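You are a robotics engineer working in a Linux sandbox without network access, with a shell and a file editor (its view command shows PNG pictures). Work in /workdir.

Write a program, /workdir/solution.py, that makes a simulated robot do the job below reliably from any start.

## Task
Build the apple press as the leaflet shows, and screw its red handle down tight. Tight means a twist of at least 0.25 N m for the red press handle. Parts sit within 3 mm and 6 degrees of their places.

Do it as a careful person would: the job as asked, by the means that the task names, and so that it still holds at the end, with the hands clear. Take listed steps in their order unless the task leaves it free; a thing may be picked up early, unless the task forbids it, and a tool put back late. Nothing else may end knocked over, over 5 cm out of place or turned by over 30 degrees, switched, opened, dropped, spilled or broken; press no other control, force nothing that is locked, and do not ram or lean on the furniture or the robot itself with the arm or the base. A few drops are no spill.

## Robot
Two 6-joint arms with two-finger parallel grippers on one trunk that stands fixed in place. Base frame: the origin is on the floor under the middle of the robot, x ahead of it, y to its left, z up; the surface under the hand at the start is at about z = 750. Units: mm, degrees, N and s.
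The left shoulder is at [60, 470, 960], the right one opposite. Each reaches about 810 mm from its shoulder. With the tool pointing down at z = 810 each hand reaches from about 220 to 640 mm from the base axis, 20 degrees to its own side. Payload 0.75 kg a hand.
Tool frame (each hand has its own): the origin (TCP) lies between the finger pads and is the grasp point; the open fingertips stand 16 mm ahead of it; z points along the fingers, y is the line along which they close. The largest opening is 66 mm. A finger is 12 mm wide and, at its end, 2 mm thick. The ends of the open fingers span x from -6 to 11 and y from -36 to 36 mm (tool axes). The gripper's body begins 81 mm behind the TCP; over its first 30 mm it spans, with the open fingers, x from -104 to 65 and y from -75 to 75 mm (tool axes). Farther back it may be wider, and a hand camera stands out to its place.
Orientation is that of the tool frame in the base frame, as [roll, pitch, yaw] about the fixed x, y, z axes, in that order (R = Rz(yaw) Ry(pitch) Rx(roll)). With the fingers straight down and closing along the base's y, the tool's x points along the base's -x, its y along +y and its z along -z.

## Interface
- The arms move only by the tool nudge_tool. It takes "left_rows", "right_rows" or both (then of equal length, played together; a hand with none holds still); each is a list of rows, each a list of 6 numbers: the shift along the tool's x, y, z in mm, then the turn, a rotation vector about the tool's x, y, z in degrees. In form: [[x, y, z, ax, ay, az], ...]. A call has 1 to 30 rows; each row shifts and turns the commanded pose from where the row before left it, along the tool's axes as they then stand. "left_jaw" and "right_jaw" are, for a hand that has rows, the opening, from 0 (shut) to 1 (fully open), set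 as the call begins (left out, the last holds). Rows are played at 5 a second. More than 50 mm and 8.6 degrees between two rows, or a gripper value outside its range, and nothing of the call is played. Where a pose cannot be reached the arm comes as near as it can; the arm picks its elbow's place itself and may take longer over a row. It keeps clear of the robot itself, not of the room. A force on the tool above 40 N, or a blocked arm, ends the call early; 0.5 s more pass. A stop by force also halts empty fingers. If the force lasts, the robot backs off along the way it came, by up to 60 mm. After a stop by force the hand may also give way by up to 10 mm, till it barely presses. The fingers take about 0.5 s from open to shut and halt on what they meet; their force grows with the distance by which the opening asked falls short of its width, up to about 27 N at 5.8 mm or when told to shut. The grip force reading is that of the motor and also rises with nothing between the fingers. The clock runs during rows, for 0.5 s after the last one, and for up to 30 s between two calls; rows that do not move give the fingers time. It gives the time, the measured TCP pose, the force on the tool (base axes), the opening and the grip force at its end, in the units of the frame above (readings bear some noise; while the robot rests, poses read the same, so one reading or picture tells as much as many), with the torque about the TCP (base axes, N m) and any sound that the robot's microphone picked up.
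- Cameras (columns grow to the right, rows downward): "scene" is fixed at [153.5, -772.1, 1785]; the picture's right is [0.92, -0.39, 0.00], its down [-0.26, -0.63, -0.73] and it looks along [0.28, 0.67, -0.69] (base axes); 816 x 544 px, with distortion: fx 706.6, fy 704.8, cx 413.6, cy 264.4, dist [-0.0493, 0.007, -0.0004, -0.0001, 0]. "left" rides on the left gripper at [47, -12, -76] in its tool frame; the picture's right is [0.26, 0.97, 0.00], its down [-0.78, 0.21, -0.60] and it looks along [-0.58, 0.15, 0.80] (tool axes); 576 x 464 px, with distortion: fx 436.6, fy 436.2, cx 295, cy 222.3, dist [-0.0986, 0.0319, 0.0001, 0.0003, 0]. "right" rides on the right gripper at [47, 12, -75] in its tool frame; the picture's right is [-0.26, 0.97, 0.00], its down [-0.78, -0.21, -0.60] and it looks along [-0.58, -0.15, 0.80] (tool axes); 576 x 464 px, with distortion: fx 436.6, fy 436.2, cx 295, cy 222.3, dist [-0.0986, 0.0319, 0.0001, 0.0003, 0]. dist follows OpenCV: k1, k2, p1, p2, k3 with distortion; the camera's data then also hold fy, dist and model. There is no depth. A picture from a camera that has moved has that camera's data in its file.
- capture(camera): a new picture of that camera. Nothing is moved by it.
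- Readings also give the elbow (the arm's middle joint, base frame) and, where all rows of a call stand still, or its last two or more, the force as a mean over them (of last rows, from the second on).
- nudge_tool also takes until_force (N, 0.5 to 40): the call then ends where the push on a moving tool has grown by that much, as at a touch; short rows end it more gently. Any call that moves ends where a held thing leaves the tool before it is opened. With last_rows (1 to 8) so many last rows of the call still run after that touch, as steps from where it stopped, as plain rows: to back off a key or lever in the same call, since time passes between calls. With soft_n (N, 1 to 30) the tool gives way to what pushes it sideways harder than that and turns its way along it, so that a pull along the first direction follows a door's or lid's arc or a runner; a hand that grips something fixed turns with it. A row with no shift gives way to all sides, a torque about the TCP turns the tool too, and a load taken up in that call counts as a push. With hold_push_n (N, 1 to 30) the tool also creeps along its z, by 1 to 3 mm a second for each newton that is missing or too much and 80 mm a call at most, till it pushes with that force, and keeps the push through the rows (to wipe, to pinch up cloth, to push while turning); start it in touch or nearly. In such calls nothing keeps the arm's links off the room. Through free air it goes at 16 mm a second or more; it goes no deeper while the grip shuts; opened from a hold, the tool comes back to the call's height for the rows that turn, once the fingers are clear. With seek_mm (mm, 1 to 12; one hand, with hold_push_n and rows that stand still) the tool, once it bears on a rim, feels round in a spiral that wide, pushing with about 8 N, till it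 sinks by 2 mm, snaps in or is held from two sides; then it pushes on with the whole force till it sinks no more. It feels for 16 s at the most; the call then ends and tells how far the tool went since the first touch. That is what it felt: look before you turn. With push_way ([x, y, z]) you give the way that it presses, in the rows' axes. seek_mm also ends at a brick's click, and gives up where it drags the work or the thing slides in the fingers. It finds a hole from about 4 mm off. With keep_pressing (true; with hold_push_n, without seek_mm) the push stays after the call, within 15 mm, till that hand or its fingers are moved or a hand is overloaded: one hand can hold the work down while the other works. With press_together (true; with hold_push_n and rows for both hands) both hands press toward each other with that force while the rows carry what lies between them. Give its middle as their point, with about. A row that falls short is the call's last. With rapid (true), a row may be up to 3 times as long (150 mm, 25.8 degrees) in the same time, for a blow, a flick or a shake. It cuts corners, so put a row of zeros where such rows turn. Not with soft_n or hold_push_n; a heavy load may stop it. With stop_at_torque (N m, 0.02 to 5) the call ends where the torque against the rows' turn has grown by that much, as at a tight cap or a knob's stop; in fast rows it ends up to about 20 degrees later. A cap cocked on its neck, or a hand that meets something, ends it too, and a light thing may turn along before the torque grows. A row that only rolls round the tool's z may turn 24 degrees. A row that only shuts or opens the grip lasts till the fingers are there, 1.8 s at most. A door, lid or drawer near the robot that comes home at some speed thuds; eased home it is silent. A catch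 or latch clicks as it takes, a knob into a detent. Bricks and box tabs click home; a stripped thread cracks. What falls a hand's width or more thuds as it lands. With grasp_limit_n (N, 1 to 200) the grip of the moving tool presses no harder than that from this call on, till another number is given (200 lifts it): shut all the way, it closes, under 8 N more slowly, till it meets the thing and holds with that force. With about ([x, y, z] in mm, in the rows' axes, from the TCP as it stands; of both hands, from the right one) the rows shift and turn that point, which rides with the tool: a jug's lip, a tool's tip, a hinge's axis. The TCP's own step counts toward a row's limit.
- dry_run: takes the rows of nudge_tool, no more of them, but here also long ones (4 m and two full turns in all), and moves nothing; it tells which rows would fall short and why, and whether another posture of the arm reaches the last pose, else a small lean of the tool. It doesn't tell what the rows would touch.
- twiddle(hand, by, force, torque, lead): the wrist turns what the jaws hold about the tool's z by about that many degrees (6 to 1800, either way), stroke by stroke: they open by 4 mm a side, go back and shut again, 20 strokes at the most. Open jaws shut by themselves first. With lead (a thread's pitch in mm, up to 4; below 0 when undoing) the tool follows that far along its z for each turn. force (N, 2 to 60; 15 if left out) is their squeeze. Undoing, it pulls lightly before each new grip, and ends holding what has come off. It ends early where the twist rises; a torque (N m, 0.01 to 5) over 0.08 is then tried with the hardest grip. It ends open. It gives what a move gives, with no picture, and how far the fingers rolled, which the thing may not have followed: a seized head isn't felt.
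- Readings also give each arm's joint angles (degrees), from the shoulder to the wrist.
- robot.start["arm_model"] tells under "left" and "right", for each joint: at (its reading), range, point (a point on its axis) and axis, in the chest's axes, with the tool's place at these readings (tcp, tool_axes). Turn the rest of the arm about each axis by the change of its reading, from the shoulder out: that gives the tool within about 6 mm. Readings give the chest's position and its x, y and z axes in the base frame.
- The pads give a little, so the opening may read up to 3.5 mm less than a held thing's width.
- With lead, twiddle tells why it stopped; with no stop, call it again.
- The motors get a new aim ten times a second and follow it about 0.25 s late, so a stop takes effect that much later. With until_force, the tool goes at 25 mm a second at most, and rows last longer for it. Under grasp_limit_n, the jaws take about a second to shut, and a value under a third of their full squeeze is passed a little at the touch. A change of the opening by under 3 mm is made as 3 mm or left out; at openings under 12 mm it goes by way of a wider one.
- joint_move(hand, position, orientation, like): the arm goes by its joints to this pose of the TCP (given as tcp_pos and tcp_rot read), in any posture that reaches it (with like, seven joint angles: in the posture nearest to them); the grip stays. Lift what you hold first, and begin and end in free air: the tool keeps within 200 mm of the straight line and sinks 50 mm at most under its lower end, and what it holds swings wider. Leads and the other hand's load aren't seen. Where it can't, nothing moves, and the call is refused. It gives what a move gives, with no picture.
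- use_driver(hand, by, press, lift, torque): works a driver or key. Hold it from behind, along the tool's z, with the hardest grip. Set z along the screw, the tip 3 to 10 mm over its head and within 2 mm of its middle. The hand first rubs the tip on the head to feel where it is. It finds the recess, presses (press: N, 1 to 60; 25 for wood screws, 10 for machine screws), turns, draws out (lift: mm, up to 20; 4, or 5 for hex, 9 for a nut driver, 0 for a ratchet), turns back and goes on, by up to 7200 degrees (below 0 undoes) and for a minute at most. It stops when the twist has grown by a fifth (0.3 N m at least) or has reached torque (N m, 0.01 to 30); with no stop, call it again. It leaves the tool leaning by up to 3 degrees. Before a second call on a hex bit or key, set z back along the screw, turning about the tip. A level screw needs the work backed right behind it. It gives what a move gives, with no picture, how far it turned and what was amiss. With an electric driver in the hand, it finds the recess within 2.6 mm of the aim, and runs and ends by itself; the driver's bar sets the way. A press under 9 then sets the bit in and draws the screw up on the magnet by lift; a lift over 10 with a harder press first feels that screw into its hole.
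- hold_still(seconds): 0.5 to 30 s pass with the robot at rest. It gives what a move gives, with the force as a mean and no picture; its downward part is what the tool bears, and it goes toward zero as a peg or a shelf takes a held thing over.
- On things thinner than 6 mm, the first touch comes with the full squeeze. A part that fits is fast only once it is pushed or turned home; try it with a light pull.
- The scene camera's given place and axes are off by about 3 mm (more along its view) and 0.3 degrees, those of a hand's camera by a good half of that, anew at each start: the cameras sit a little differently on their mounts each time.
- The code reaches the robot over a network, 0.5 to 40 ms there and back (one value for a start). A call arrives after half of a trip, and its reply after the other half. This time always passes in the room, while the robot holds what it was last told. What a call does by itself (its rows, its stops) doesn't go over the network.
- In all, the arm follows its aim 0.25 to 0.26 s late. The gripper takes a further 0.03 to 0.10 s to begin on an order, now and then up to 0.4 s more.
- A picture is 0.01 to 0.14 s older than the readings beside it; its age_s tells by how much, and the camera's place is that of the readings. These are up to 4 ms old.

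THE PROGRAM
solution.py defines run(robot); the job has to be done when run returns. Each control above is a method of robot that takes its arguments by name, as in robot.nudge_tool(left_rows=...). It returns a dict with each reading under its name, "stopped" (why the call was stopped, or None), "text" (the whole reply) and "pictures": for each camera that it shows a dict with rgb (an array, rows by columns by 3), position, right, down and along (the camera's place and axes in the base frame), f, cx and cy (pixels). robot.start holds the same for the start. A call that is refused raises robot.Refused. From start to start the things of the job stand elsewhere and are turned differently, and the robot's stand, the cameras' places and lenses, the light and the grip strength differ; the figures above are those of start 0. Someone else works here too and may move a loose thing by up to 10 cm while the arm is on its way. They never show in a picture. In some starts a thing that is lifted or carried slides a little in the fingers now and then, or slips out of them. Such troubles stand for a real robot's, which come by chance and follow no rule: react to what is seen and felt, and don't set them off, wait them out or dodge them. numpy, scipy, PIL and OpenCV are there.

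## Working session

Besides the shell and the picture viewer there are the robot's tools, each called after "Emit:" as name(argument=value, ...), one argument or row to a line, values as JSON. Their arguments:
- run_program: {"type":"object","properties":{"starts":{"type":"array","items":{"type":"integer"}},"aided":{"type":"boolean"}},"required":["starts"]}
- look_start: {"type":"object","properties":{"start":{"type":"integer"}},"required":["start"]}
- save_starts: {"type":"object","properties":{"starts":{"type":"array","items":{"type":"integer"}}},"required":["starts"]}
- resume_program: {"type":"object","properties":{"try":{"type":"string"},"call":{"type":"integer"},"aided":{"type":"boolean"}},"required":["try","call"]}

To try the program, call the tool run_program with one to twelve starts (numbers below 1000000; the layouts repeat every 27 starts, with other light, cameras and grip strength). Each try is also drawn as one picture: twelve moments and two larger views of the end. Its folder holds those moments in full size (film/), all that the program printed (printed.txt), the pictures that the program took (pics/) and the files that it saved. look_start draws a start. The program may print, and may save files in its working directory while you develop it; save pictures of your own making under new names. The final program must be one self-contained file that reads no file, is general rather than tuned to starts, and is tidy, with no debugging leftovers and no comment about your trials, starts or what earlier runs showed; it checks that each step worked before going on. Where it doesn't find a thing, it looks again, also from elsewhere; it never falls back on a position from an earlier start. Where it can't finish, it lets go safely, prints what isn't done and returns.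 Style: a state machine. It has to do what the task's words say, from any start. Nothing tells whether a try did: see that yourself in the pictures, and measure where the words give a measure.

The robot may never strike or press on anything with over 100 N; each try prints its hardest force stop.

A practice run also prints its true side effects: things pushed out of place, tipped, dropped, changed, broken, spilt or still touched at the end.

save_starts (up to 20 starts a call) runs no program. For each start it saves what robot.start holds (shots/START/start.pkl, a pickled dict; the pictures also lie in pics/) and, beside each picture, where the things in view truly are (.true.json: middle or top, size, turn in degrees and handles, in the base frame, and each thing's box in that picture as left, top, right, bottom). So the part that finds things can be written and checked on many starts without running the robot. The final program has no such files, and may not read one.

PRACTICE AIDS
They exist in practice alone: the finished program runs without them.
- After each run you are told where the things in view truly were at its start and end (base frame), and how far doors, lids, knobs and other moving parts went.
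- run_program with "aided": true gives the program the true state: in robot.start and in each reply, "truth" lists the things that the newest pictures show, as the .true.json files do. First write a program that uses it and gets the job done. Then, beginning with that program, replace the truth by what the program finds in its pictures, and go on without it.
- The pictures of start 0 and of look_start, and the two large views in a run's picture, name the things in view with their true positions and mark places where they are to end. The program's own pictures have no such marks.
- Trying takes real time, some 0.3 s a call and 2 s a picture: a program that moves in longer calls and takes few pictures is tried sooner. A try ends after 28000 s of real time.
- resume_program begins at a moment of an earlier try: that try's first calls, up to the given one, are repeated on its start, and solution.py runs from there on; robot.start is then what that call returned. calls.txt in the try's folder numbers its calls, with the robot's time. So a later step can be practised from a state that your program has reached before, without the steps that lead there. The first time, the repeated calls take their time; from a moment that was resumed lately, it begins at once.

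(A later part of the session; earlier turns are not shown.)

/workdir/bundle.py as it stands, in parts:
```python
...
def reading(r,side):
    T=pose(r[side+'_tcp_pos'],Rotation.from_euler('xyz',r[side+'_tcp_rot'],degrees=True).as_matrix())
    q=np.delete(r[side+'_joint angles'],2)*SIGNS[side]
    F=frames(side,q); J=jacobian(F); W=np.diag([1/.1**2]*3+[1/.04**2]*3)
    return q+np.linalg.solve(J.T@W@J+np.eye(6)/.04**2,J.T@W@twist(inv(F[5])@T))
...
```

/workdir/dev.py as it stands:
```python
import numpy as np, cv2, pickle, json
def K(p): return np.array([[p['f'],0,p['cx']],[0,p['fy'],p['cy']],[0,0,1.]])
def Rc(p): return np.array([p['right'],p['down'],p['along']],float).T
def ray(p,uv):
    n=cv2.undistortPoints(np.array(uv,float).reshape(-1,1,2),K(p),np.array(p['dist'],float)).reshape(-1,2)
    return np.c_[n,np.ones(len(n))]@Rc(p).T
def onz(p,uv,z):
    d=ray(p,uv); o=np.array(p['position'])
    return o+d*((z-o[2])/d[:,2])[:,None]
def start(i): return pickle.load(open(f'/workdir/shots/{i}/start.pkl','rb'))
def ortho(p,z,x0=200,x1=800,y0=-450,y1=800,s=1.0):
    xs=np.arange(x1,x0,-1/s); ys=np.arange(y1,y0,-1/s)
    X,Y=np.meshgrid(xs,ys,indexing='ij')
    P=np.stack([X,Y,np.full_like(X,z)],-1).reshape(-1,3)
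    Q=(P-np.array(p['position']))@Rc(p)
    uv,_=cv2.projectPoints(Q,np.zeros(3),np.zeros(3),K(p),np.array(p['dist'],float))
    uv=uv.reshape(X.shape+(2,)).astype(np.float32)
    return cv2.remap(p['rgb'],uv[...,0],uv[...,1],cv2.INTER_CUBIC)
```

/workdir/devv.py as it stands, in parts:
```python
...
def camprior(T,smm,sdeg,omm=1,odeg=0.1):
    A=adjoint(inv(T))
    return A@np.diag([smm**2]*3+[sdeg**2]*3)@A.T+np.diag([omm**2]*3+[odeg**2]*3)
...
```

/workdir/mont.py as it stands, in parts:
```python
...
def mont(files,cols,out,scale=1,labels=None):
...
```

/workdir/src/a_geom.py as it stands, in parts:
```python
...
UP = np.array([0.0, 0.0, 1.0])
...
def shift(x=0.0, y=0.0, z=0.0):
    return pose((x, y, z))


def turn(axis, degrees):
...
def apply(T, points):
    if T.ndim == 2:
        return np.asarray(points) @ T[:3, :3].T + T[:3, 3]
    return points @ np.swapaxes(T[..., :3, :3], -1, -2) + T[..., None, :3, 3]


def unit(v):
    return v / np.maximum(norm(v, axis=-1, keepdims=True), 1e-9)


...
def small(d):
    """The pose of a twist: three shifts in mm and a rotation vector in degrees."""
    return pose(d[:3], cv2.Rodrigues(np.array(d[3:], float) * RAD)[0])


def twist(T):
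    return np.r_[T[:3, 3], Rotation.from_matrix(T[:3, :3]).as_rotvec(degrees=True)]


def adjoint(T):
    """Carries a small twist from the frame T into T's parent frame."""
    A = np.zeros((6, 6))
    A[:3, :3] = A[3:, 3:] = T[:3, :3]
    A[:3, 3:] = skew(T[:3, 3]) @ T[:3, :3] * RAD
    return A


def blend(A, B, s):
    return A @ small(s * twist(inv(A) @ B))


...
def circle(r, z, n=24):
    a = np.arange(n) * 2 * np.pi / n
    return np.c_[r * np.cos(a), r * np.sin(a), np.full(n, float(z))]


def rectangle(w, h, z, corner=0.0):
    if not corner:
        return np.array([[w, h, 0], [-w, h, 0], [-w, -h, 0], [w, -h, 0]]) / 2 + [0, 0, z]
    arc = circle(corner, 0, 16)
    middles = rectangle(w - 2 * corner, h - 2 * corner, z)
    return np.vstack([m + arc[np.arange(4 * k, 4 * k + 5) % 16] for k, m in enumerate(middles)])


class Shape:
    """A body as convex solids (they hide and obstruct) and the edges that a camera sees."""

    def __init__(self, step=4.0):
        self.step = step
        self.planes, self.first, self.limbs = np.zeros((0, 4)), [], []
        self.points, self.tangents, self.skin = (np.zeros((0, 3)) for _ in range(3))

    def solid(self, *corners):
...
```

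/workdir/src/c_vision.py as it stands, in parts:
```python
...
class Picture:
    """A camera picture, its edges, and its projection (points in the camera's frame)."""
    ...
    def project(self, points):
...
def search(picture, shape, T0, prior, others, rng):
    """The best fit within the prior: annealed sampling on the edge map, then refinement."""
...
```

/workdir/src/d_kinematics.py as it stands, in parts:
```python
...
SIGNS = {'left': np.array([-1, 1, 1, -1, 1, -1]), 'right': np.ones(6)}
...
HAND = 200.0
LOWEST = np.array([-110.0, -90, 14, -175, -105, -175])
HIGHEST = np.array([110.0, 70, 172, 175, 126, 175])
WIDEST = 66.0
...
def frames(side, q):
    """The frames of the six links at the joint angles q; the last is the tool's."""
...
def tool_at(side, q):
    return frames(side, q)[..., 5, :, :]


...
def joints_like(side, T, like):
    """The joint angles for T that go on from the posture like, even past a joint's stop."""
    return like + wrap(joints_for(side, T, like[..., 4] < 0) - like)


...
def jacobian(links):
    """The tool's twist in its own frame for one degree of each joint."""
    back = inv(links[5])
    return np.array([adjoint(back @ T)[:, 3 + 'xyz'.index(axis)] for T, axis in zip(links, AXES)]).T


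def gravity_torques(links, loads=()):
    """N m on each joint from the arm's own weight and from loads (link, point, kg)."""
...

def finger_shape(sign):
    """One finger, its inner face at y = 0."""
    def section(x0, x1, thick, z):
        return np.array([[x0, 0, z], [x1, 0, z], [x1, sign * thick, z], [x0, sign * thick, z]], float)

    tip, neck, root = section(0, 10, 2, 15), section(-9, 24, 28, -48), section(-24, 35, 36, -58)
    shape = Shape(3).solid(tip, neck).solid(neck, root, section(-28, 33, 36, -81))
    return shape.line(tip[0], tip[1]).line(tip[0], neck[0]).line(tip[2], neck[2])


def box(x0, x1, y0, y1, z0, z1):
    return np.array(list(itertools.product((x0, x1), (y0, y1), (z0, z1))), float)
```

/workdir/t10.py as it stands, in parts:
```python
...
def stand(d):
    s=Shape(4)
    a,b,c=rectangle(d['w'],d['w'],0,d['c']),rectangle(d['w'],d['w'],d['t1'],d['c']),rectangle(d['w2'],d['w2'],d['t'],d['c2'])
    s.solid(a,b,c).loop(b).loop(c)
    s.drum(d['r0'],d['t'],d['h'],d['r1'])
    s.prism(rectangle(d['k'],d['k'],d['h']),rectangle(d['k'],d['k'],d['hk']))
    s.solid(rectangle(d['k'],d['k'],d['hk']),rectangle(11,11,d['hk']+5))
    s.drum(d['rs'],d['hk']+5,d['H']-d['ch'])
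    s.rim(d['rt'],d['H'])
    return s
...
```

View /workdir/v/a.png

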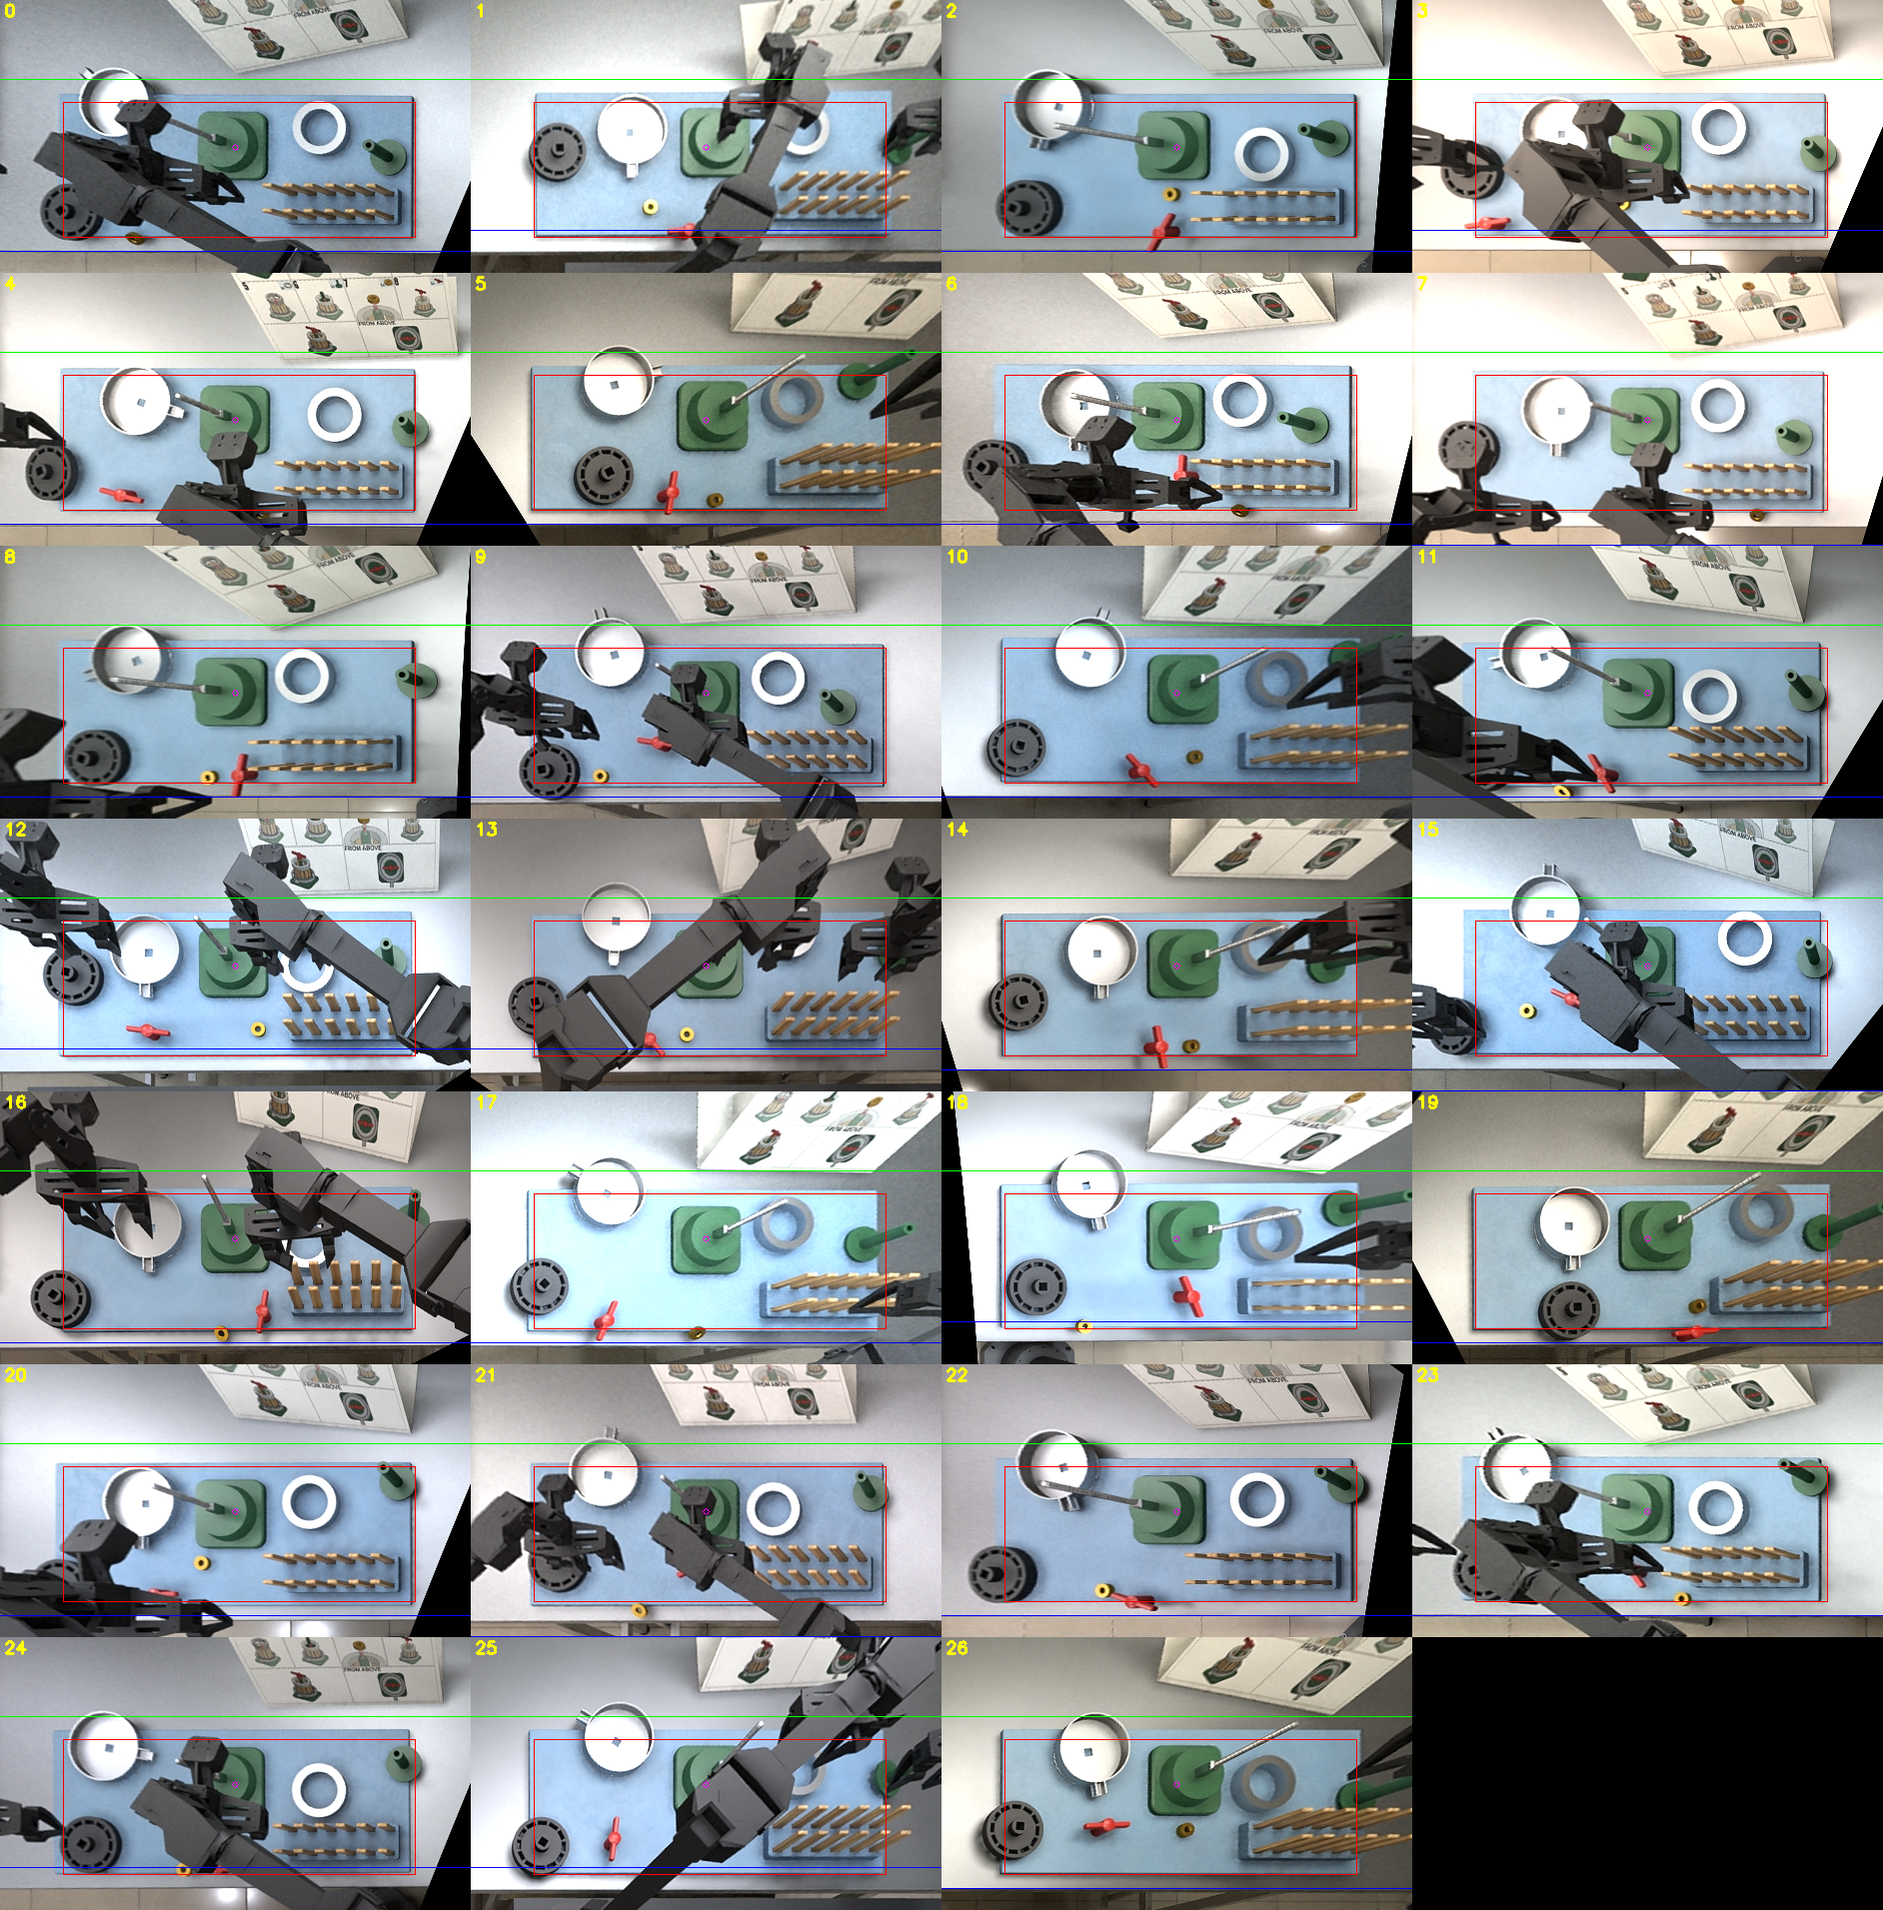

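```bash
cd /workdir
python3 - <<'E'
s=open('src/a_geom.py').read()
i=s.index('class Shape:')
s=s[:i]+'''def box(x0, x1, y0, y1, z0, z1):
    return np.array(list(itertools.product((x0, x1), (y0, y1), (z0, z1))), float)


class Shape:
    """A body as convex solids (they hide and obstruct) and the edges that a camera sees."""

    def __init__(self, step=4.0):
        self.step = step
        self.planes, self.first, self.limbs = np.zeros((0, 4)), [], []
        self.points, self.tangents, self.corners = (np.zeros((0, 3)) for _ in range(3))

    def solid(self, *corners):
        corners = np.vstack(corners)
        hull = ConvexHull(corners)
        self.first.append(len(self.planes))
        self.planes = np.vstack([self.planes, np.unique(hull.equations.round(4), axis=0)])
        self.corners = np.vstack([self.corners, corners[hull.vertices]])
        self.middle = (self.corners.min(axis=0) + self.corners.max(axis=0)) / 2
        self.radius = norm(self.corners - self.middle, axis=1).max()
        return self

    def edge(self, points, tangents):
        self.points = np.vstack([self.points, points])
        self.tangents = np.vstack([self.tangents, unit(np.broadcast_to(tangents, points.shape))])
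        return self

    def line(self, a, b):
        a, b = np.asarray(a, float), np.asarray(b, float)
        n = max(1, round(norm(b - a) / self.step))
        return self.edge(a + (np.arange(n)[:, None] + 0.5) / n * (b - a), b - a)

    def loop(self, corners):
        for a, b in zip(corners, np.roll(corners, -1, axis=0)):
            self.line(a, b)
        return self

    def rim(self, r, z):
        points = circle(r, z, max(16, round(2 * np.pi * r / self.step)))
        return self.edge(points, np.cross(UP, points))

    def sides(self, low, high):
        for a, b in zip(low, high):
            self.line(a, b)
        return self

    def rod(self, r0, z0, r1, z1, T=np.eye(4)):
        """A round side whose ends are no edges."""
        self.limbs.append((r0, z0, r1, z1, T))
        return self.solid(apply(T, circle(r0, z0)), apply(T, circle(r1, z1)))

    def drum(self, r, z0, z1, top=None):
        top = r if top is None else top
        return self.rim(r, z0).rim(top, z1).rod(r, z0, top, z1)

    def ring(self, r, bore, z0, z1):
        self.rim(r, z0).rim(r, z1).rim(bore, z0).rim(bore, z1).limbs.append((r, z0, r, z1, np.eye(4)))
        rings = [circle(r, z0), circle(r, z1), circle(bore * 1.009, z0), circle(bore * 1.009, z1)]
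        for k in range(24):
            self.solid(*[ring[[k - 1, k]] for ring in rings])
        return self

    def outline(self, eye):
        """Points and tangents of all edges, with the limbs of round sides as seen from eye."""
        points, tangents = [self.points], [self.tangents]
        for r0, z0, r1, z1, T in self.limbs:
            x, y, z = (eye - T[:3, 3]) @ T[:3, :3]
            r = r0 + (r1 - r0) * (z - z0) / (z1 - z0)
            if abs(r) >= np.hypot(x, y):
                continue
            n = max(1, round((z1 - z0) / self.step))
            for a in np.arctan2(y, x) + np.array([1, -1]) * np.arccos(r / np.hypot(x, y)):
                low, high = apply(T, [[r0 * np.cos(a), r0 * np.sin(a), z0], [r1 * np.cos(a), r1 * np.sin(a), z1]])
                points.append(low + (np.arange(n)[:, None] + 0.5) / n * (high - low))
                tangents.append(np.tile(unit(high - low), (n, 1)))
        return np.vstack(points), np.vstack(tangents)

    def distance(self, points):
        heights = points @ self.planes[:, :3].T + self.planes[:, 3]
        return np.maximum.reduceat(heights, self.first, axis=1).min(axis=1)

    def hides(self, eye, points, grow):
        """Which points lie behind the solids, each grown by grow mm, as seen from eye."""
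        way = points - eye
        nearest = np.clip(way @ (self.middle - eye) / (way ** 2).sum(axis=1), 0, 1)
        hidden = norm(eye + nearest[:, None] * way - self.middle, axis=1) < self.radius + 2 * abs(grow)
        if hidden.any():
            rate = way[hidden] @ self.planes[:, :3].T
            rate[np.abs(rate) < 1e-9] = 1e-9
            at = (grow - self.planes[:, :3] @ eye - self.planes[:, 3]) / rate
            enter = np.maximum.reduceat(np.where(rate < 0, at, 0.0), self.first, axis=1)
            leave = np.minimum.reduceat(np.where(rate > 0, at, 1.0), self.first, axis=1)
            hidden[hidden] = (np.maximum(enter, 0) < np.minimum(leave, 1)).any(axis=1)
        return hidden
'''
open('src/a_geom.py','w').write(s)
s=open('src/d_kinematics.py').read()
s=s[:s.index('def finger_shape')]+'''def finger_section(x0, x1, thick, z, sign):
    return np.array([[x0, 0, z], [x1, 0, z], [x1, sign * thick, z], [x0, sign * thick, z]], float)


def finger_shape(sign):
    """One finger as a camera sees it, its inner face at y = 0."""
    tip, neck, root, foot = (finger_section(*s, sign) for s in
                             ((0, 10, 2, 15), (-9, 24, 28, -48), (-24, 35, 36, -58), (-28, 33, 36, -81)))
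    shape = Shape(3).solid(tip, neck).solid(neck, root, foot)
    return shape.line(tip[0], tip[1]).line(tip[0], neck[0]).line(tip[2], neck[2])


def finger_skin(sign):
    """Points all over one finger and its pad."""
    sections = np.array([[-6, 11, 3, 16], [-6, 13, 8.5, 0], [-10, 24, 28, -48], [-24, 35, 36, -58]])
    skin = Shape()
    for z in (16, 11, 6, 0, -8, -16, -26, -37, -48, -58, -70):
        corners = finger_section(*[np.interp(-z, -sections[:, 3], s) for s in sections.T[:3]], z, sign)
        skin.step = 10 - z / 8
        skin.edge(corners, UP).loop(corners)
    return skin.points


FINGERS = {sign: finger_shape(sign) for sign in (1, -1)}
FINGER_SKINS = {sign: finger_skin(sign) for sign in (1, -1)}
LINK_SHAPES = {
    1: Shape().solid(box(-40, 40, -45, 45, -130, 110)).solid(box(-25, 25, -25, 25, 110, 270))
    .solid(box(-25, 90, -45, 45, 260, 335)),
    2: Shape().solid(box(-30, 30, -40, 40, 0, 325)),
    5: Shape().solid(box(-36, 36, -76, 76, -112, -81)).solid(box(-32, 32, -36, 36, -225, -112))
    .solid(box(30, 66, -28, 28, -100, -64)).solid(box(-112, -30, -25, 25, -155, -88))}
BALLS = {
    1: [(20, 0, z, 60) for z in (150, 230, 300)],
    2: [(0, 0, z, 48) for z in range(0, 301, 50)],
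    5: [(x, y, -98, 24) for x in (-22, 0, 22) for y in (-60, -36, -12, 12, 36, 60)]
    + [(0, 0, z, 45) for z in (-135, -170)] + [(52, y, -82, 24) for y in (-12, 12)]
    + [(-88, 0, -116, 36), (-75, 0, -140, 32), (-48, 0, -130, 26)]}
MOUNTS = {'left': small([47.0, -12.4, -75.3, -31.16, -23.98, 72.39]),
          'right': small([47.3, 12.3, -74.9, -25.69, -33.39, 100.77])}
'''
s=s.replace("LOWEST = np.array([-110.0, -90, 14,","LOWEST = np.array([-110.0, -90, 24,")
open('src/d_kinematics.py','w').write(s)
E
cat > t13.py <<'E'
from bundle import *
import t10
from scipy.optimize import least_squares
L=pickle.load(open('runs/006_start0/log.pkl','rb'))[0][:5]
ims=[]
for l in L:
    pic=Picture(l['pic']); q=reading(l['r'],'left')+[-0.08,0.21,-0.22,-0.02,-0.66,-2.93]
    W=shift(536,179.6,762); T0=inv(pic.told)@W
    f=search(pic,t10.stand(t10.D),T0,camprior(T0,5,3),[],np.random.default_rng(0)); print(f.score)
    C=f.T@inv(W); F=frames('left',q)
    im=cv2.resize(np.clip(pic.rgb[...,::-1]*2.,0,255).astype(np.uint8),None,fx=1.5,fy=1.5)
    for sh,T in [(LINK_SHAPES[k],F[k]) for k in LINK_SHAPES]+[(FINGERS[s],F[5]@shift(y=33*s)) for s in (1,-1)]:
        n=8
        for i in range(0,len(sh.corners),n) if sh not in FINGERS.values() else (0,8):
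            P=apply(C@T,sh.corners[i:i+n] if i==0 or sh not in FINGERS.values() else sh.corners[8:])
            if P[:,2].min()<30: continue
            h=cv2.convexHull((pic.project(P)*1.5).astype(np.int32)); cv2.polylines(im,[h],True,(0,255,255),1)
    for b in BALLS[5]:
        P=apply(C@F[5],np.array([b[:3]],float)); cv2.circle(im,tuple((pic.project(P)[0]*1.5).astype(int)),int(1.5*b[3]*436/P[0,2]),(255,0,255))
    ims.append(im[:560,150:790])
mont(ims,3,'v/a.png')
E
sed -i "s/    s.prism(rectangle(d\['k'\],d\['k'\],d\['h'\]),rectangle(d\['k'\],d\['k'\],d\['hk'\]))/    a,b=rectangle(d['k'],d['k'],d['h']),rectangle(d['k'],d['k'],d['hk']); s.solid(a,b).loop(a).loop(b).sides(a,b)/" t10.py; python3 t13.py
```

```text
0.8348431830566131
0.8329421167225124
0.8333111719723816
0.8349465907308843
0.8314033540945218
```

View /workdir/v/a.png

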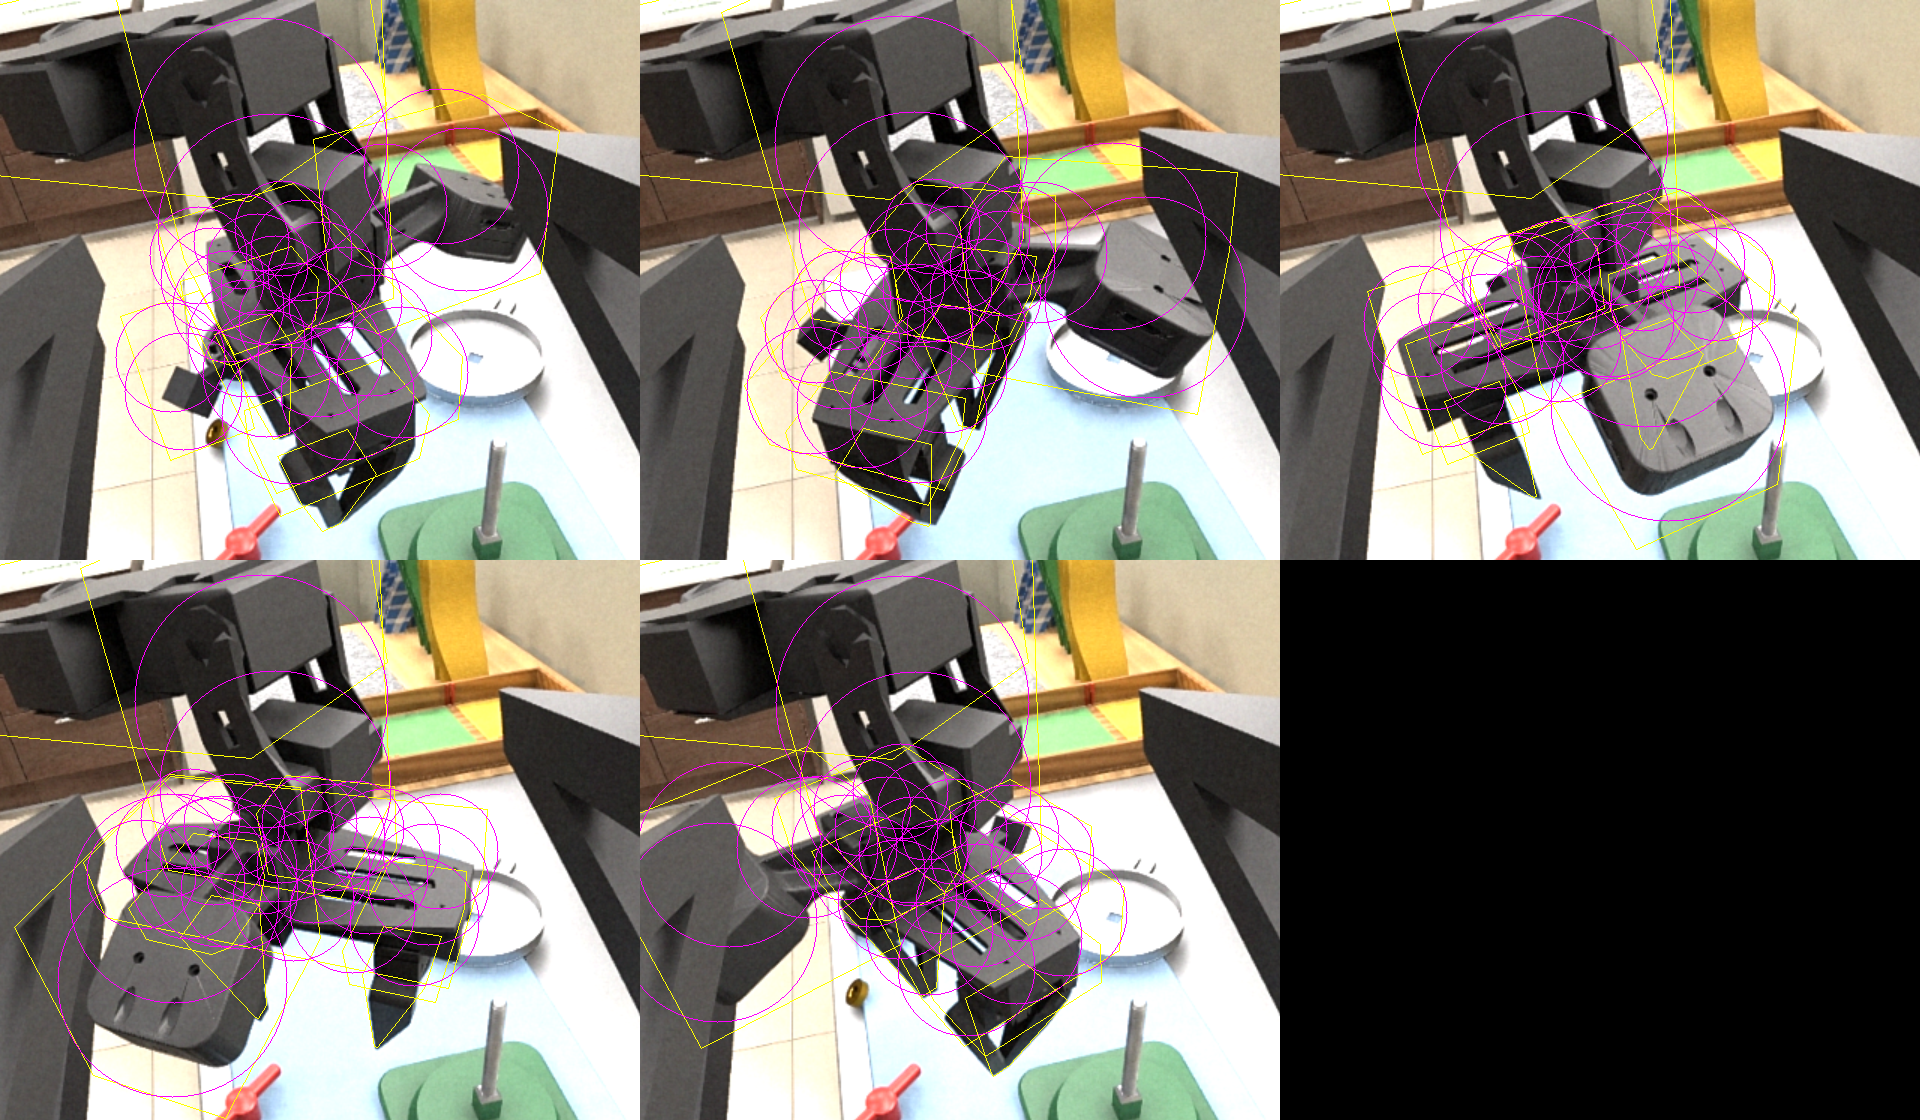

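```bash
cd /workdir && sed -i 's/box(-32, 32, -36, 36, -225, -112)/box(-32, 32, -36, 36, -240, -112)/' src/d_kinematics.py && cat > src/b_parts.py <<'E'


# ---------------------------------------------------------------- the kit (z = 0 under each part)

TABLE, MAT = 750.0, 12.0
SPINDLE, COLLAR = 168.0, 60.0
SLOTS = [turn('z', 30 * k) @ shift(52.0) for k in range(12)]
HOLES = [shift(55 * i - 27.5, 45 * j - 112.5) for j in range(6) for i in range(2)]
RACK = 18.0
SEATS = {'pan': 27.7, 'floor': 31.2, 'stave': 33.0, 'hoop': 112.0, 'piston': 61.2, 'washer': 143.2,
         'handle': 153.2}


def mat_shape():
    low, high = rectangle(340, 846, -MAT), rectangle(340, 846, 0)
    return Shape(12).solid(low, high).loop(high)


def stand_shape():
    foot, side, top = rectangle(163, 163, 0, 26.1), rectangle(163, 163, 2.4, 26.1), rectangle(155, 155, 9.3, 22.1)
    low, high = rectangle(18.2, 18.2, 27.7), rectangle(18.2, 18.2, 54.8)
    shape = Shape().solid(foot, side, top).loop(side).loop(top).drum(66.2, 9.3, 27.7, 58.3)
    shape.solid(low, high, rectangle(11, 11, COLLAR)).loop(low).loop(high).sides(low, high)
    return shape.rod(5.85, COLLAR, 5.85, SPINDLE - 2.2).rod(5.85, SPINDLE - 2.2, 3.96, SPINDLE).rim(3.96, SPINDLE)


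def rack_shape():
    top = rectangle(84.2, 269.2, RACK, 12.2)
    shape = Shape().solid(rectangle(84.2, 269.2, 0, 12.2), top).loop(top)
    for hole in HOLES:
        shape.loop(apply(hole, rectangle(11.5, 23.6, RACK)))
    return shape


def stave_shape(shape=None, T=np.eye(4)):
    foot, low, high, top = (apply(T, rectangle(*r)) for r in ((4.6, 16.6, 0), (8, 20, 2.2), (8, 20, 87.8), (4.6, 16.6, 90)))
    return (shape or Shape(3)).solid(foot, low, high, top).loop(foot).loop(low).loop(high).loop(top).sides(low, high)


def full_rack_shape():
    shape = rack_shape()
    for hole in HOLES:
        stave_shape(shape, hole)
    return shape


def pan_shape():
    shape = Shape().ring(80, 76.3, 3.6, 20).solid(circle(80, 0), circle(80, 3.6)).loop(rectangle(18.6, 18.6, 3.6))
    lower = np.abs(np.hypot(*shape.points[:, :2].T) - 80) < 0.1
    shape.points[lower & (shape.points[:, 2] < 4), 2] = 0
    for y in (-11.2, -9.7, 9.7, 11.2):
        shape.line((80, y, 19), (107.5, y, 19))
    return shape.solid(box(79, 107.5, -11.2, 11.2, 4, 19))


def floor_shape():
    shape = Shape(3).drum(65.7, 0, 16).drum(17.4, 16, 30).loop(rectangle(18.6, 18.6, 30))
    for slot in SLOTS:
        shape.loop(apply(slot, rectangle(10.65, 22.7, 16)))
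    return shape


def handle_shape():
    shape = Shape(2.5).rim(14.4, 0).rod(14.4, 0, 14.4, 27).rim(14.2, 27.6).solid(circle(14.2, 27), circle(5, 30))
    for way in (90, -90):
        T = shift(z=23.3) @ turn('y', way)
        shape.rod(5.2, 13, 5.2, 45, T).rod(5.2, 45, 3.9, 48.4, T).rod(3.9, 48.4, 1.0, 50, T)
    return shape


def grips(width, lowest, leans, radius=0.0, across=0.0, merit=0.0):
    """Ways to hold a part from above: (tool pose in the part's frame, width, merit).

    The fingers close along the part's x axis, turned by across, and reach down to lowest.
    """
    found = []
    for lean, roll in itertools.product(leans, (0, 180)):
        T = turn('z', across + 90) @ turn('y', 180 + lean) @ turn('z', roll) @ shift(-2.5, 0, -8)
        tips = apply(T, [[-6, 0, 16], [11, 0, 16]])
        found.append((shift(radius, 0, lowest - tips[:, 2].min()) @ T, width, merit - 0.03 * abs(lean)))
    return found


class Kind:
    """A kind of part: its shape, its colour at some points inside it, and how it can be held."""

    def __init__(self, shape, colour, core, period, kg=0.0, holds=(), sides=15):
        self.shape, self.colour, self.core = shape, colour, np.array(core, float)
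        self.period, self.kg, self.holds, self.sides = period, kg, holds, sides


# Colours are ranges of log(red / green) and log(green / blue).
GREY, BLUE, GREEN = (-0.11, 0.11, -0.12, 0.13), (-0.7, -0.08, -0.6, -0.07), (-1.2, -0.11, 0.04, 1.0)
WOOD, BRASS, RED = (0.09, 0.6, 0.12, 0.9), (0.0, 0.55, 0.42, 3.0), (0.5, 3.0, -0.4, 0.45)
LEANS = (0, 12, 22, 32, 42, 52, -12, -22, -32, -42, -52)
ROUND = 0

KINDS = {
    'mat': Kind(mat_shape(), BLUE, [(x, y, 0) for x in (-155, 0, 155) for y in np.linspace(-408, 408, 9)], 180),
    'stand': Kind(stand_shape(), GREEN, np.vstack([circle(40, 27, 8), rectangle(120, 120, 9)]), 90),
    'rack': Kind(rack_shape(), BLUE, [], 180),
    'full rack': Kind(full_rack_shape(), WOOD, [apply(T, (0, 0, z)) for T in HOLES for z in (45, 75)], 180),
    'pan': Kind(pan_shape(), GREY, np.vstack([circle(30, 4, 6), circle(60, 4, 10)]), 360, 0.15,
                grips(3.7, 6, LEANS, radius=78.2)),
    'floor': Kind(floor_shape(), GREY, np.vstack([circle(30, 16, 6), circle(60, 12, 10)]), 90, 0.15,
                  grips(34.8, 17.5, (46, 52, 58, -46, -52, -58))),
    'stave': Kind(stave_shape(), WOOD, [(0, y, z) for y in (-5, 5) for z in (25, 45, 65, 82)], 180, 0.01,
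                  grips(8, 68, LEANS) + grips(20, 77, LEANS, across=90, merit=-1.5), 180),
    'hoop': Kind(Shape().ring(61.8, 43.2, 0, 19.3), GREY, circle(52.5, 19, 16), ROUND, 0.15,
                 grips(18.6, 2.5, LEANS, radius=52.5)),
    'piston': Kind(Shape(3).drum(42, 0, 9).drum(12.85, 9, 82).rim(6.35, 82), GREEN,
                   np.vstack([circle(30, 8, 8), [(0, 0, z) for z in (30, 50, 70)]]), ROUND, 0.1,
                   grips(25.7, 60, LEANS + (62, -62))),
    'washer': Kind(Shape(2).drum(16, 0, 10).rim(7.4, 10), BRASS, circle(11.5, 8, 8), ROUND, 0.04,
                   grips(32, 1.5, LEANS)),
    'handle': Kind(handle_shape(), RED, [(x, 0, 23) for x in (-42, -30, -18, 0, 18, 30, 42)] + [(0, 0, 10)], 180, 0.04,
                   grips(28.8, 6, LEANS, across=90), 180),
}
E
cat > src/e_belief.py <<'E'


# ---------------------------------------------------------------- what is known of the world

class Belief:
    """A Kalman filter over the arms' hidden errors and the poses of cameras and things."""

    def __init__(self):
        self.P, self.nodes = np.zeros((0, 0)), []

    def add(self, node, spread):
        n = len(self.P)
        self.P = np.pad(self.P, (0, len(spread)))
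        self.P[n:, n:] = np.diag(np.square(spread))
        self.nodes.append(node)
        return np.arange(n, len(self.P))

    def fade(self, rows, keep, spread):
        """Some errors keep a share of their values and take on new ones of this spread."""
        self.P[rows] *= np.reshape(keep, (-1, 1))
        self.P[:, rows] *= keep
        self.P[rows, rows] += np.square(spread)

    def relative(self, node, to):
        """The pose of node in the frame of another, and how it depends on the errors."""
        T = inv(to.pose()) @ node.pose()
        return T, node.sensitivity() - adjoint(inv(T)) @ to.sensitivity()

    def spread(self, node, to):
        H = self.relative(node, to)[1]
        return H @ self.P @ H.T

    def learn(self, H, prior, fit):
        gain = self.P @ H.T @ inv(prior)
        self.P -= gain @ (prior - inv(inv(prior) + fit.information)) @ gain.T
        self.P = (self.P + self.P.T) / 2
        change = gain @ fit.off
        for node in self.nodes:
            node.correct(change[node.rows])


class Thing:
    """A part or a camera. Its pose T is given in its parent: a thing, an arm or, if None, the room."""

    def __init__(self, belief, name):
        self.belief, self.name, self.kind = belief, name, KINDS.get(name)
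        self.parent, self.T, self.seated = None, None, False
        self.rows = belief.add(self, np.zeros(6))

    def put(self, parent, T, spread):
        self.parent, self.T = parent, T
        self.belief.fade(self.rows, 0.0, spread)

    def loosen(self, spread):
        self.belief.fade(self.rows, 1.0, spread)

    def pose(self):
        return self.T if self.parent is None else self.parent.pose() @ self.T

    def sensitivity(self):
        if self.parent is None:
            H = np.zeros((6, len(self.belief.P)))
        else:
            H = adjoint(inv(self.T)) @ self.parent.sensitivity()
        H[:, self.rows] += np.eye(6)
        return H

    def correct(self, change):
        if self.T is not None:
            self.T = self.T @ small(change)
E
cat > src/f_arm.py <<'E'


# ---------------------------------------------------------------- moving an arm

class Trouble(Exception):
    """A step did not work; the text says why."""


class Arm:
    """One arm. The true joint angles are the read ones plus errors that the belief estimates.

    The motors rest short of their aim by sag and friction, so every aim is set off by as much.
    """
    OFFSET, FLEX = (0.7, 0.7, 0.9, 1.3, 1.3, 4.0), (0.01, 0.03, 0.06, 0.3, 0.3, 0.5)
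    PLAY, WOBBLE = (0.01, 0.01, 0.01, 0.04, 0.04, 0.12), (0.02, 0.03, 0.025, 0.08, 0.07, 0.08)
    FRICTION = np.array([0.1, 0.65, 0.47, 0.22, 0.22, 0.22])
    SAG = np.array([0, 0.13, 0.1, 0.6, 0.55, 0.6])
    STIFFNESS = np.array([0.75, 4.6, 4.0, 0.18, 0.65, 0.18])
    STILL = np.array([0.03, 0.04, 0.04, 0.1, 0.08, 0.15])

    def __init__(self, side, robot, belief, on_reply):
        self.side, self.robot, self.belief, self.on_reply = side, robot, belief, on_reply
        self.rows = belief.add(self, np.r_[self.OFFSET, self.FLEX, self.PLAY, self.WOBBLE])
        self.errors = np.zeros((4, 6))
        self.errors[1, 3:], self.errors[2, 5] = (0.25, 0.15, 0.3), 0.1
        self.camera = Thing(belief, side)
        self.camera.put(self, MOUNTS[side], (1.5, 1.2, 1.5, 0.18, 0.18, 0.18))
        self.held = self.read = self.order = None
        self.trim = np.zeros((2, 6))
        self.take(robot.start)

    def take(self, reply):
        """Takes in a reading; the tool's pose sharpens the rounded joint angles."""
        side = self.side
        q = np.delete(reply[side + '_joint angles'], 2) * SIGNS[side]
        tool = pose(reply[side + '_tcp_pos'], Rotation.from_euler('xyz', reply[side + '_tcp_rot'], True).as_matrix())
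        links = frames(side, q)
        J, weights = jacobian(links), np.array([100.0] * 3 + [625.0] * 3)
        q = q + np.linalg.solve(J.T * weights @ J + 625 * np.eye(6), J.T * weights @ twist(inv(links[5]) @ tool))
        if self.read is not None:
            keep = np.exp(-np.abs(q - self.read) / 4)
            self.errors[3] *= keep
            self.belief.fade(self.rows[18:], keep, np.sqrt(1 - keep ** 2) * self.WOBBLE)
        self.read, self.opening = q, reply[side + '_gripper_width']
        self.torque = np.array(reply[side + '_wrist_torque'])
        self.causes = self.causes_at(q)
        self.correct(np.zeros(24))

    def load(self):
        if self.held is None:
            return []
        return [(5, apply(self.held.T, self.held.kind.core.mean(axis=0)), self.held.kind.kg)]

    def causes_at(self, q):
        torques = gravity_torques(frames(self.side, q), self.load())
        return np.array([np.ones(6), torques - [0, 6, 3.3, 0, 0, 0], np.tanh(torques / 0.03), np.ones(6)])

    def correct(self, change):
        self.errors += change.reshape(4, 6)
        self.q = self.read + (self.errors * self.causes).sum(axis=0)
        self.links = frames(self.side, self.q)

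    def pose(self):
        return self.links[5]

    def sensitivity(self):
        H = np.zeros((6, len(self.belief.P)))
        H[:, self.rows] = np.tile(jacobian(self.links), 4) * self.causes.ravel()
        return H

    def bodies(self, q=None, opening=None):
        """The arm as (shape, pose) pairs, fingers first."""
        links = self.links if q is None else frames(self.side, q)
        half = (self.opening if opening is None else opening) / 2
        return ([(shape, links[5] @ shift(y=sign * half)) for sign, shape in FINGERS.items()]
                + [(shape, links[k]) for k, shape in LINK_SHAPES.items()])

    def slack(self, q):
        return slack(q - self.errors[0] * [1, 1, 0, 1, 0, 1])

    def lag(self, q, way):
        """How far the joints come to rest beyond their aim when they move this way."""
        links = frames(self.side, q)
        own = gravity_torques(links)
        return (self.SAG * own + (gravity_torques(links, self.load()) - own) / self.STIFFNESS
                - way * self.FRICTION + np.where(way > 0, *self.trim))

    def orders(self, path):
        """The aims that lead along a path of true joint angles, and each joint's last way."""
        at, order, ways, orders = self.read, self.order, np.zeros(6), []
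        for q in path:
            near = np.exp(-np.abs(q - self.q) / 4)
            q = q - (self.errors * self.causes_at(q) * [[1] * 6, [1] * 6, [1] * 6, near]).sum(axis=0)
            moves = (np.abs(q - at) > self.STILL) | (order is None)
            ways = np.where(moves, np.sign(q - at), ways)
            order = np.where(moves, q - self.lag(q, ways), 0 if order is None else order)
            at = np.where(moves, q, at)
            orders.append(order)
        return orders, ways

    def call(self, control, order, ways=None, **arguments):
        before = self.read
        reply = getattr(self.robot, control)(**arguments)
        self.on_reply(reply)
        self.order = None if reply['stopped'] else order
        if ways is not None and not reply['stopped']:
            missed = np.clip(self.read - order - self.lag(self.read, ways), -0.6, 0.6)
            self.trim += 0.6 * missed * [ways > 0, ways < 0] * (np.abs(self.read - before) > 0.15)
        return reply['stopped']

    def swing(self, q):
        """Goes by the joints to q, through free air."""
        orders, ways = self.orders([q])
        order = np.clip(orders[0], LOWEST - 8 * (LOWEST > 0) + 0.5, HIGHEST - 0.5)
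        T = tool_at(self.side, order)
        angles = Rotation.from_matrix(T[:3, :3]).as_euler('xyz', degrees=True)
        return self.call('joint_move', order, ways, hand=self.side, position=T[:3, 3].tolist(),
                         orientation=angles.tolist(), like=np.insert(order * SIGNS[self.side], 2, 0).tolist())

    def play(self, orders, ways=None, **options):
        """Sends aims as rows, 30 to a call."""
        for first in range(0, len(orders), 30):
            part = orders[first:first + 30]
            tools = tool_at(self.side, np.array([self.order] + part))
            options[self.side + '_rows'] = [twist(inv(A) @ B).tolist() for A, B in zip(tools, tools[1:])]
            stopped = self.call('nudge_tool', part[-1], ways if first + 30 >= len(orders) else None, **options)
            if stopped:
                return stopped
        return None

    def anchor(self):
        """After a stop the motors' aim is unknown; this sets it to where the arm is."""
        if self.order is None:
            self.swing(self.q)
        if self.order is None:
            raise Trouble(f'the {self.side} arm is blocked')

    def glide(self, *targets, step=8.0, push=0.0, free=True):
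        """Takes the tool along straight lines, then presses down with push newtons."""
        self.anchor()
        path, start = [self.q], self.pose()
        for target in targets:
            way = twist(inv(start) @ target)
            n = int(max(norm(way[:3]) / step, norm(way[3:]) / min(step, 6.0))) + 1
            for k in range(1, n + 1):
                path.append(joints_like(self.side, blend(start, target, k / n), path[-1]))
            start = target
        if self.slack(np.array(path[1:])).min() < -4:
            raise Trouble(f'the {self.side} arm cannot follow a straight line here')
        orders, ways = self.orders(path[1:])
        if push:
            links = frames(self.side, path[-1])
            torques = jacobian(links)[:3].T @ -links[5][2, :3] * push / RAD / 1000
            orders += [orders[-1] + share * torques / self.STIFFNESS for share in (0.33, 0.67, 1)]
        return self.play(orders + orders[-1:], ways if free and not push else None)

    def jaws(self, opening):
        self.anchor()
        return self.play([self.order] * 3, **{self.side + '_jaw': min(opening / WIDEST, 1.0)})
E
```

```text
(no output)
```

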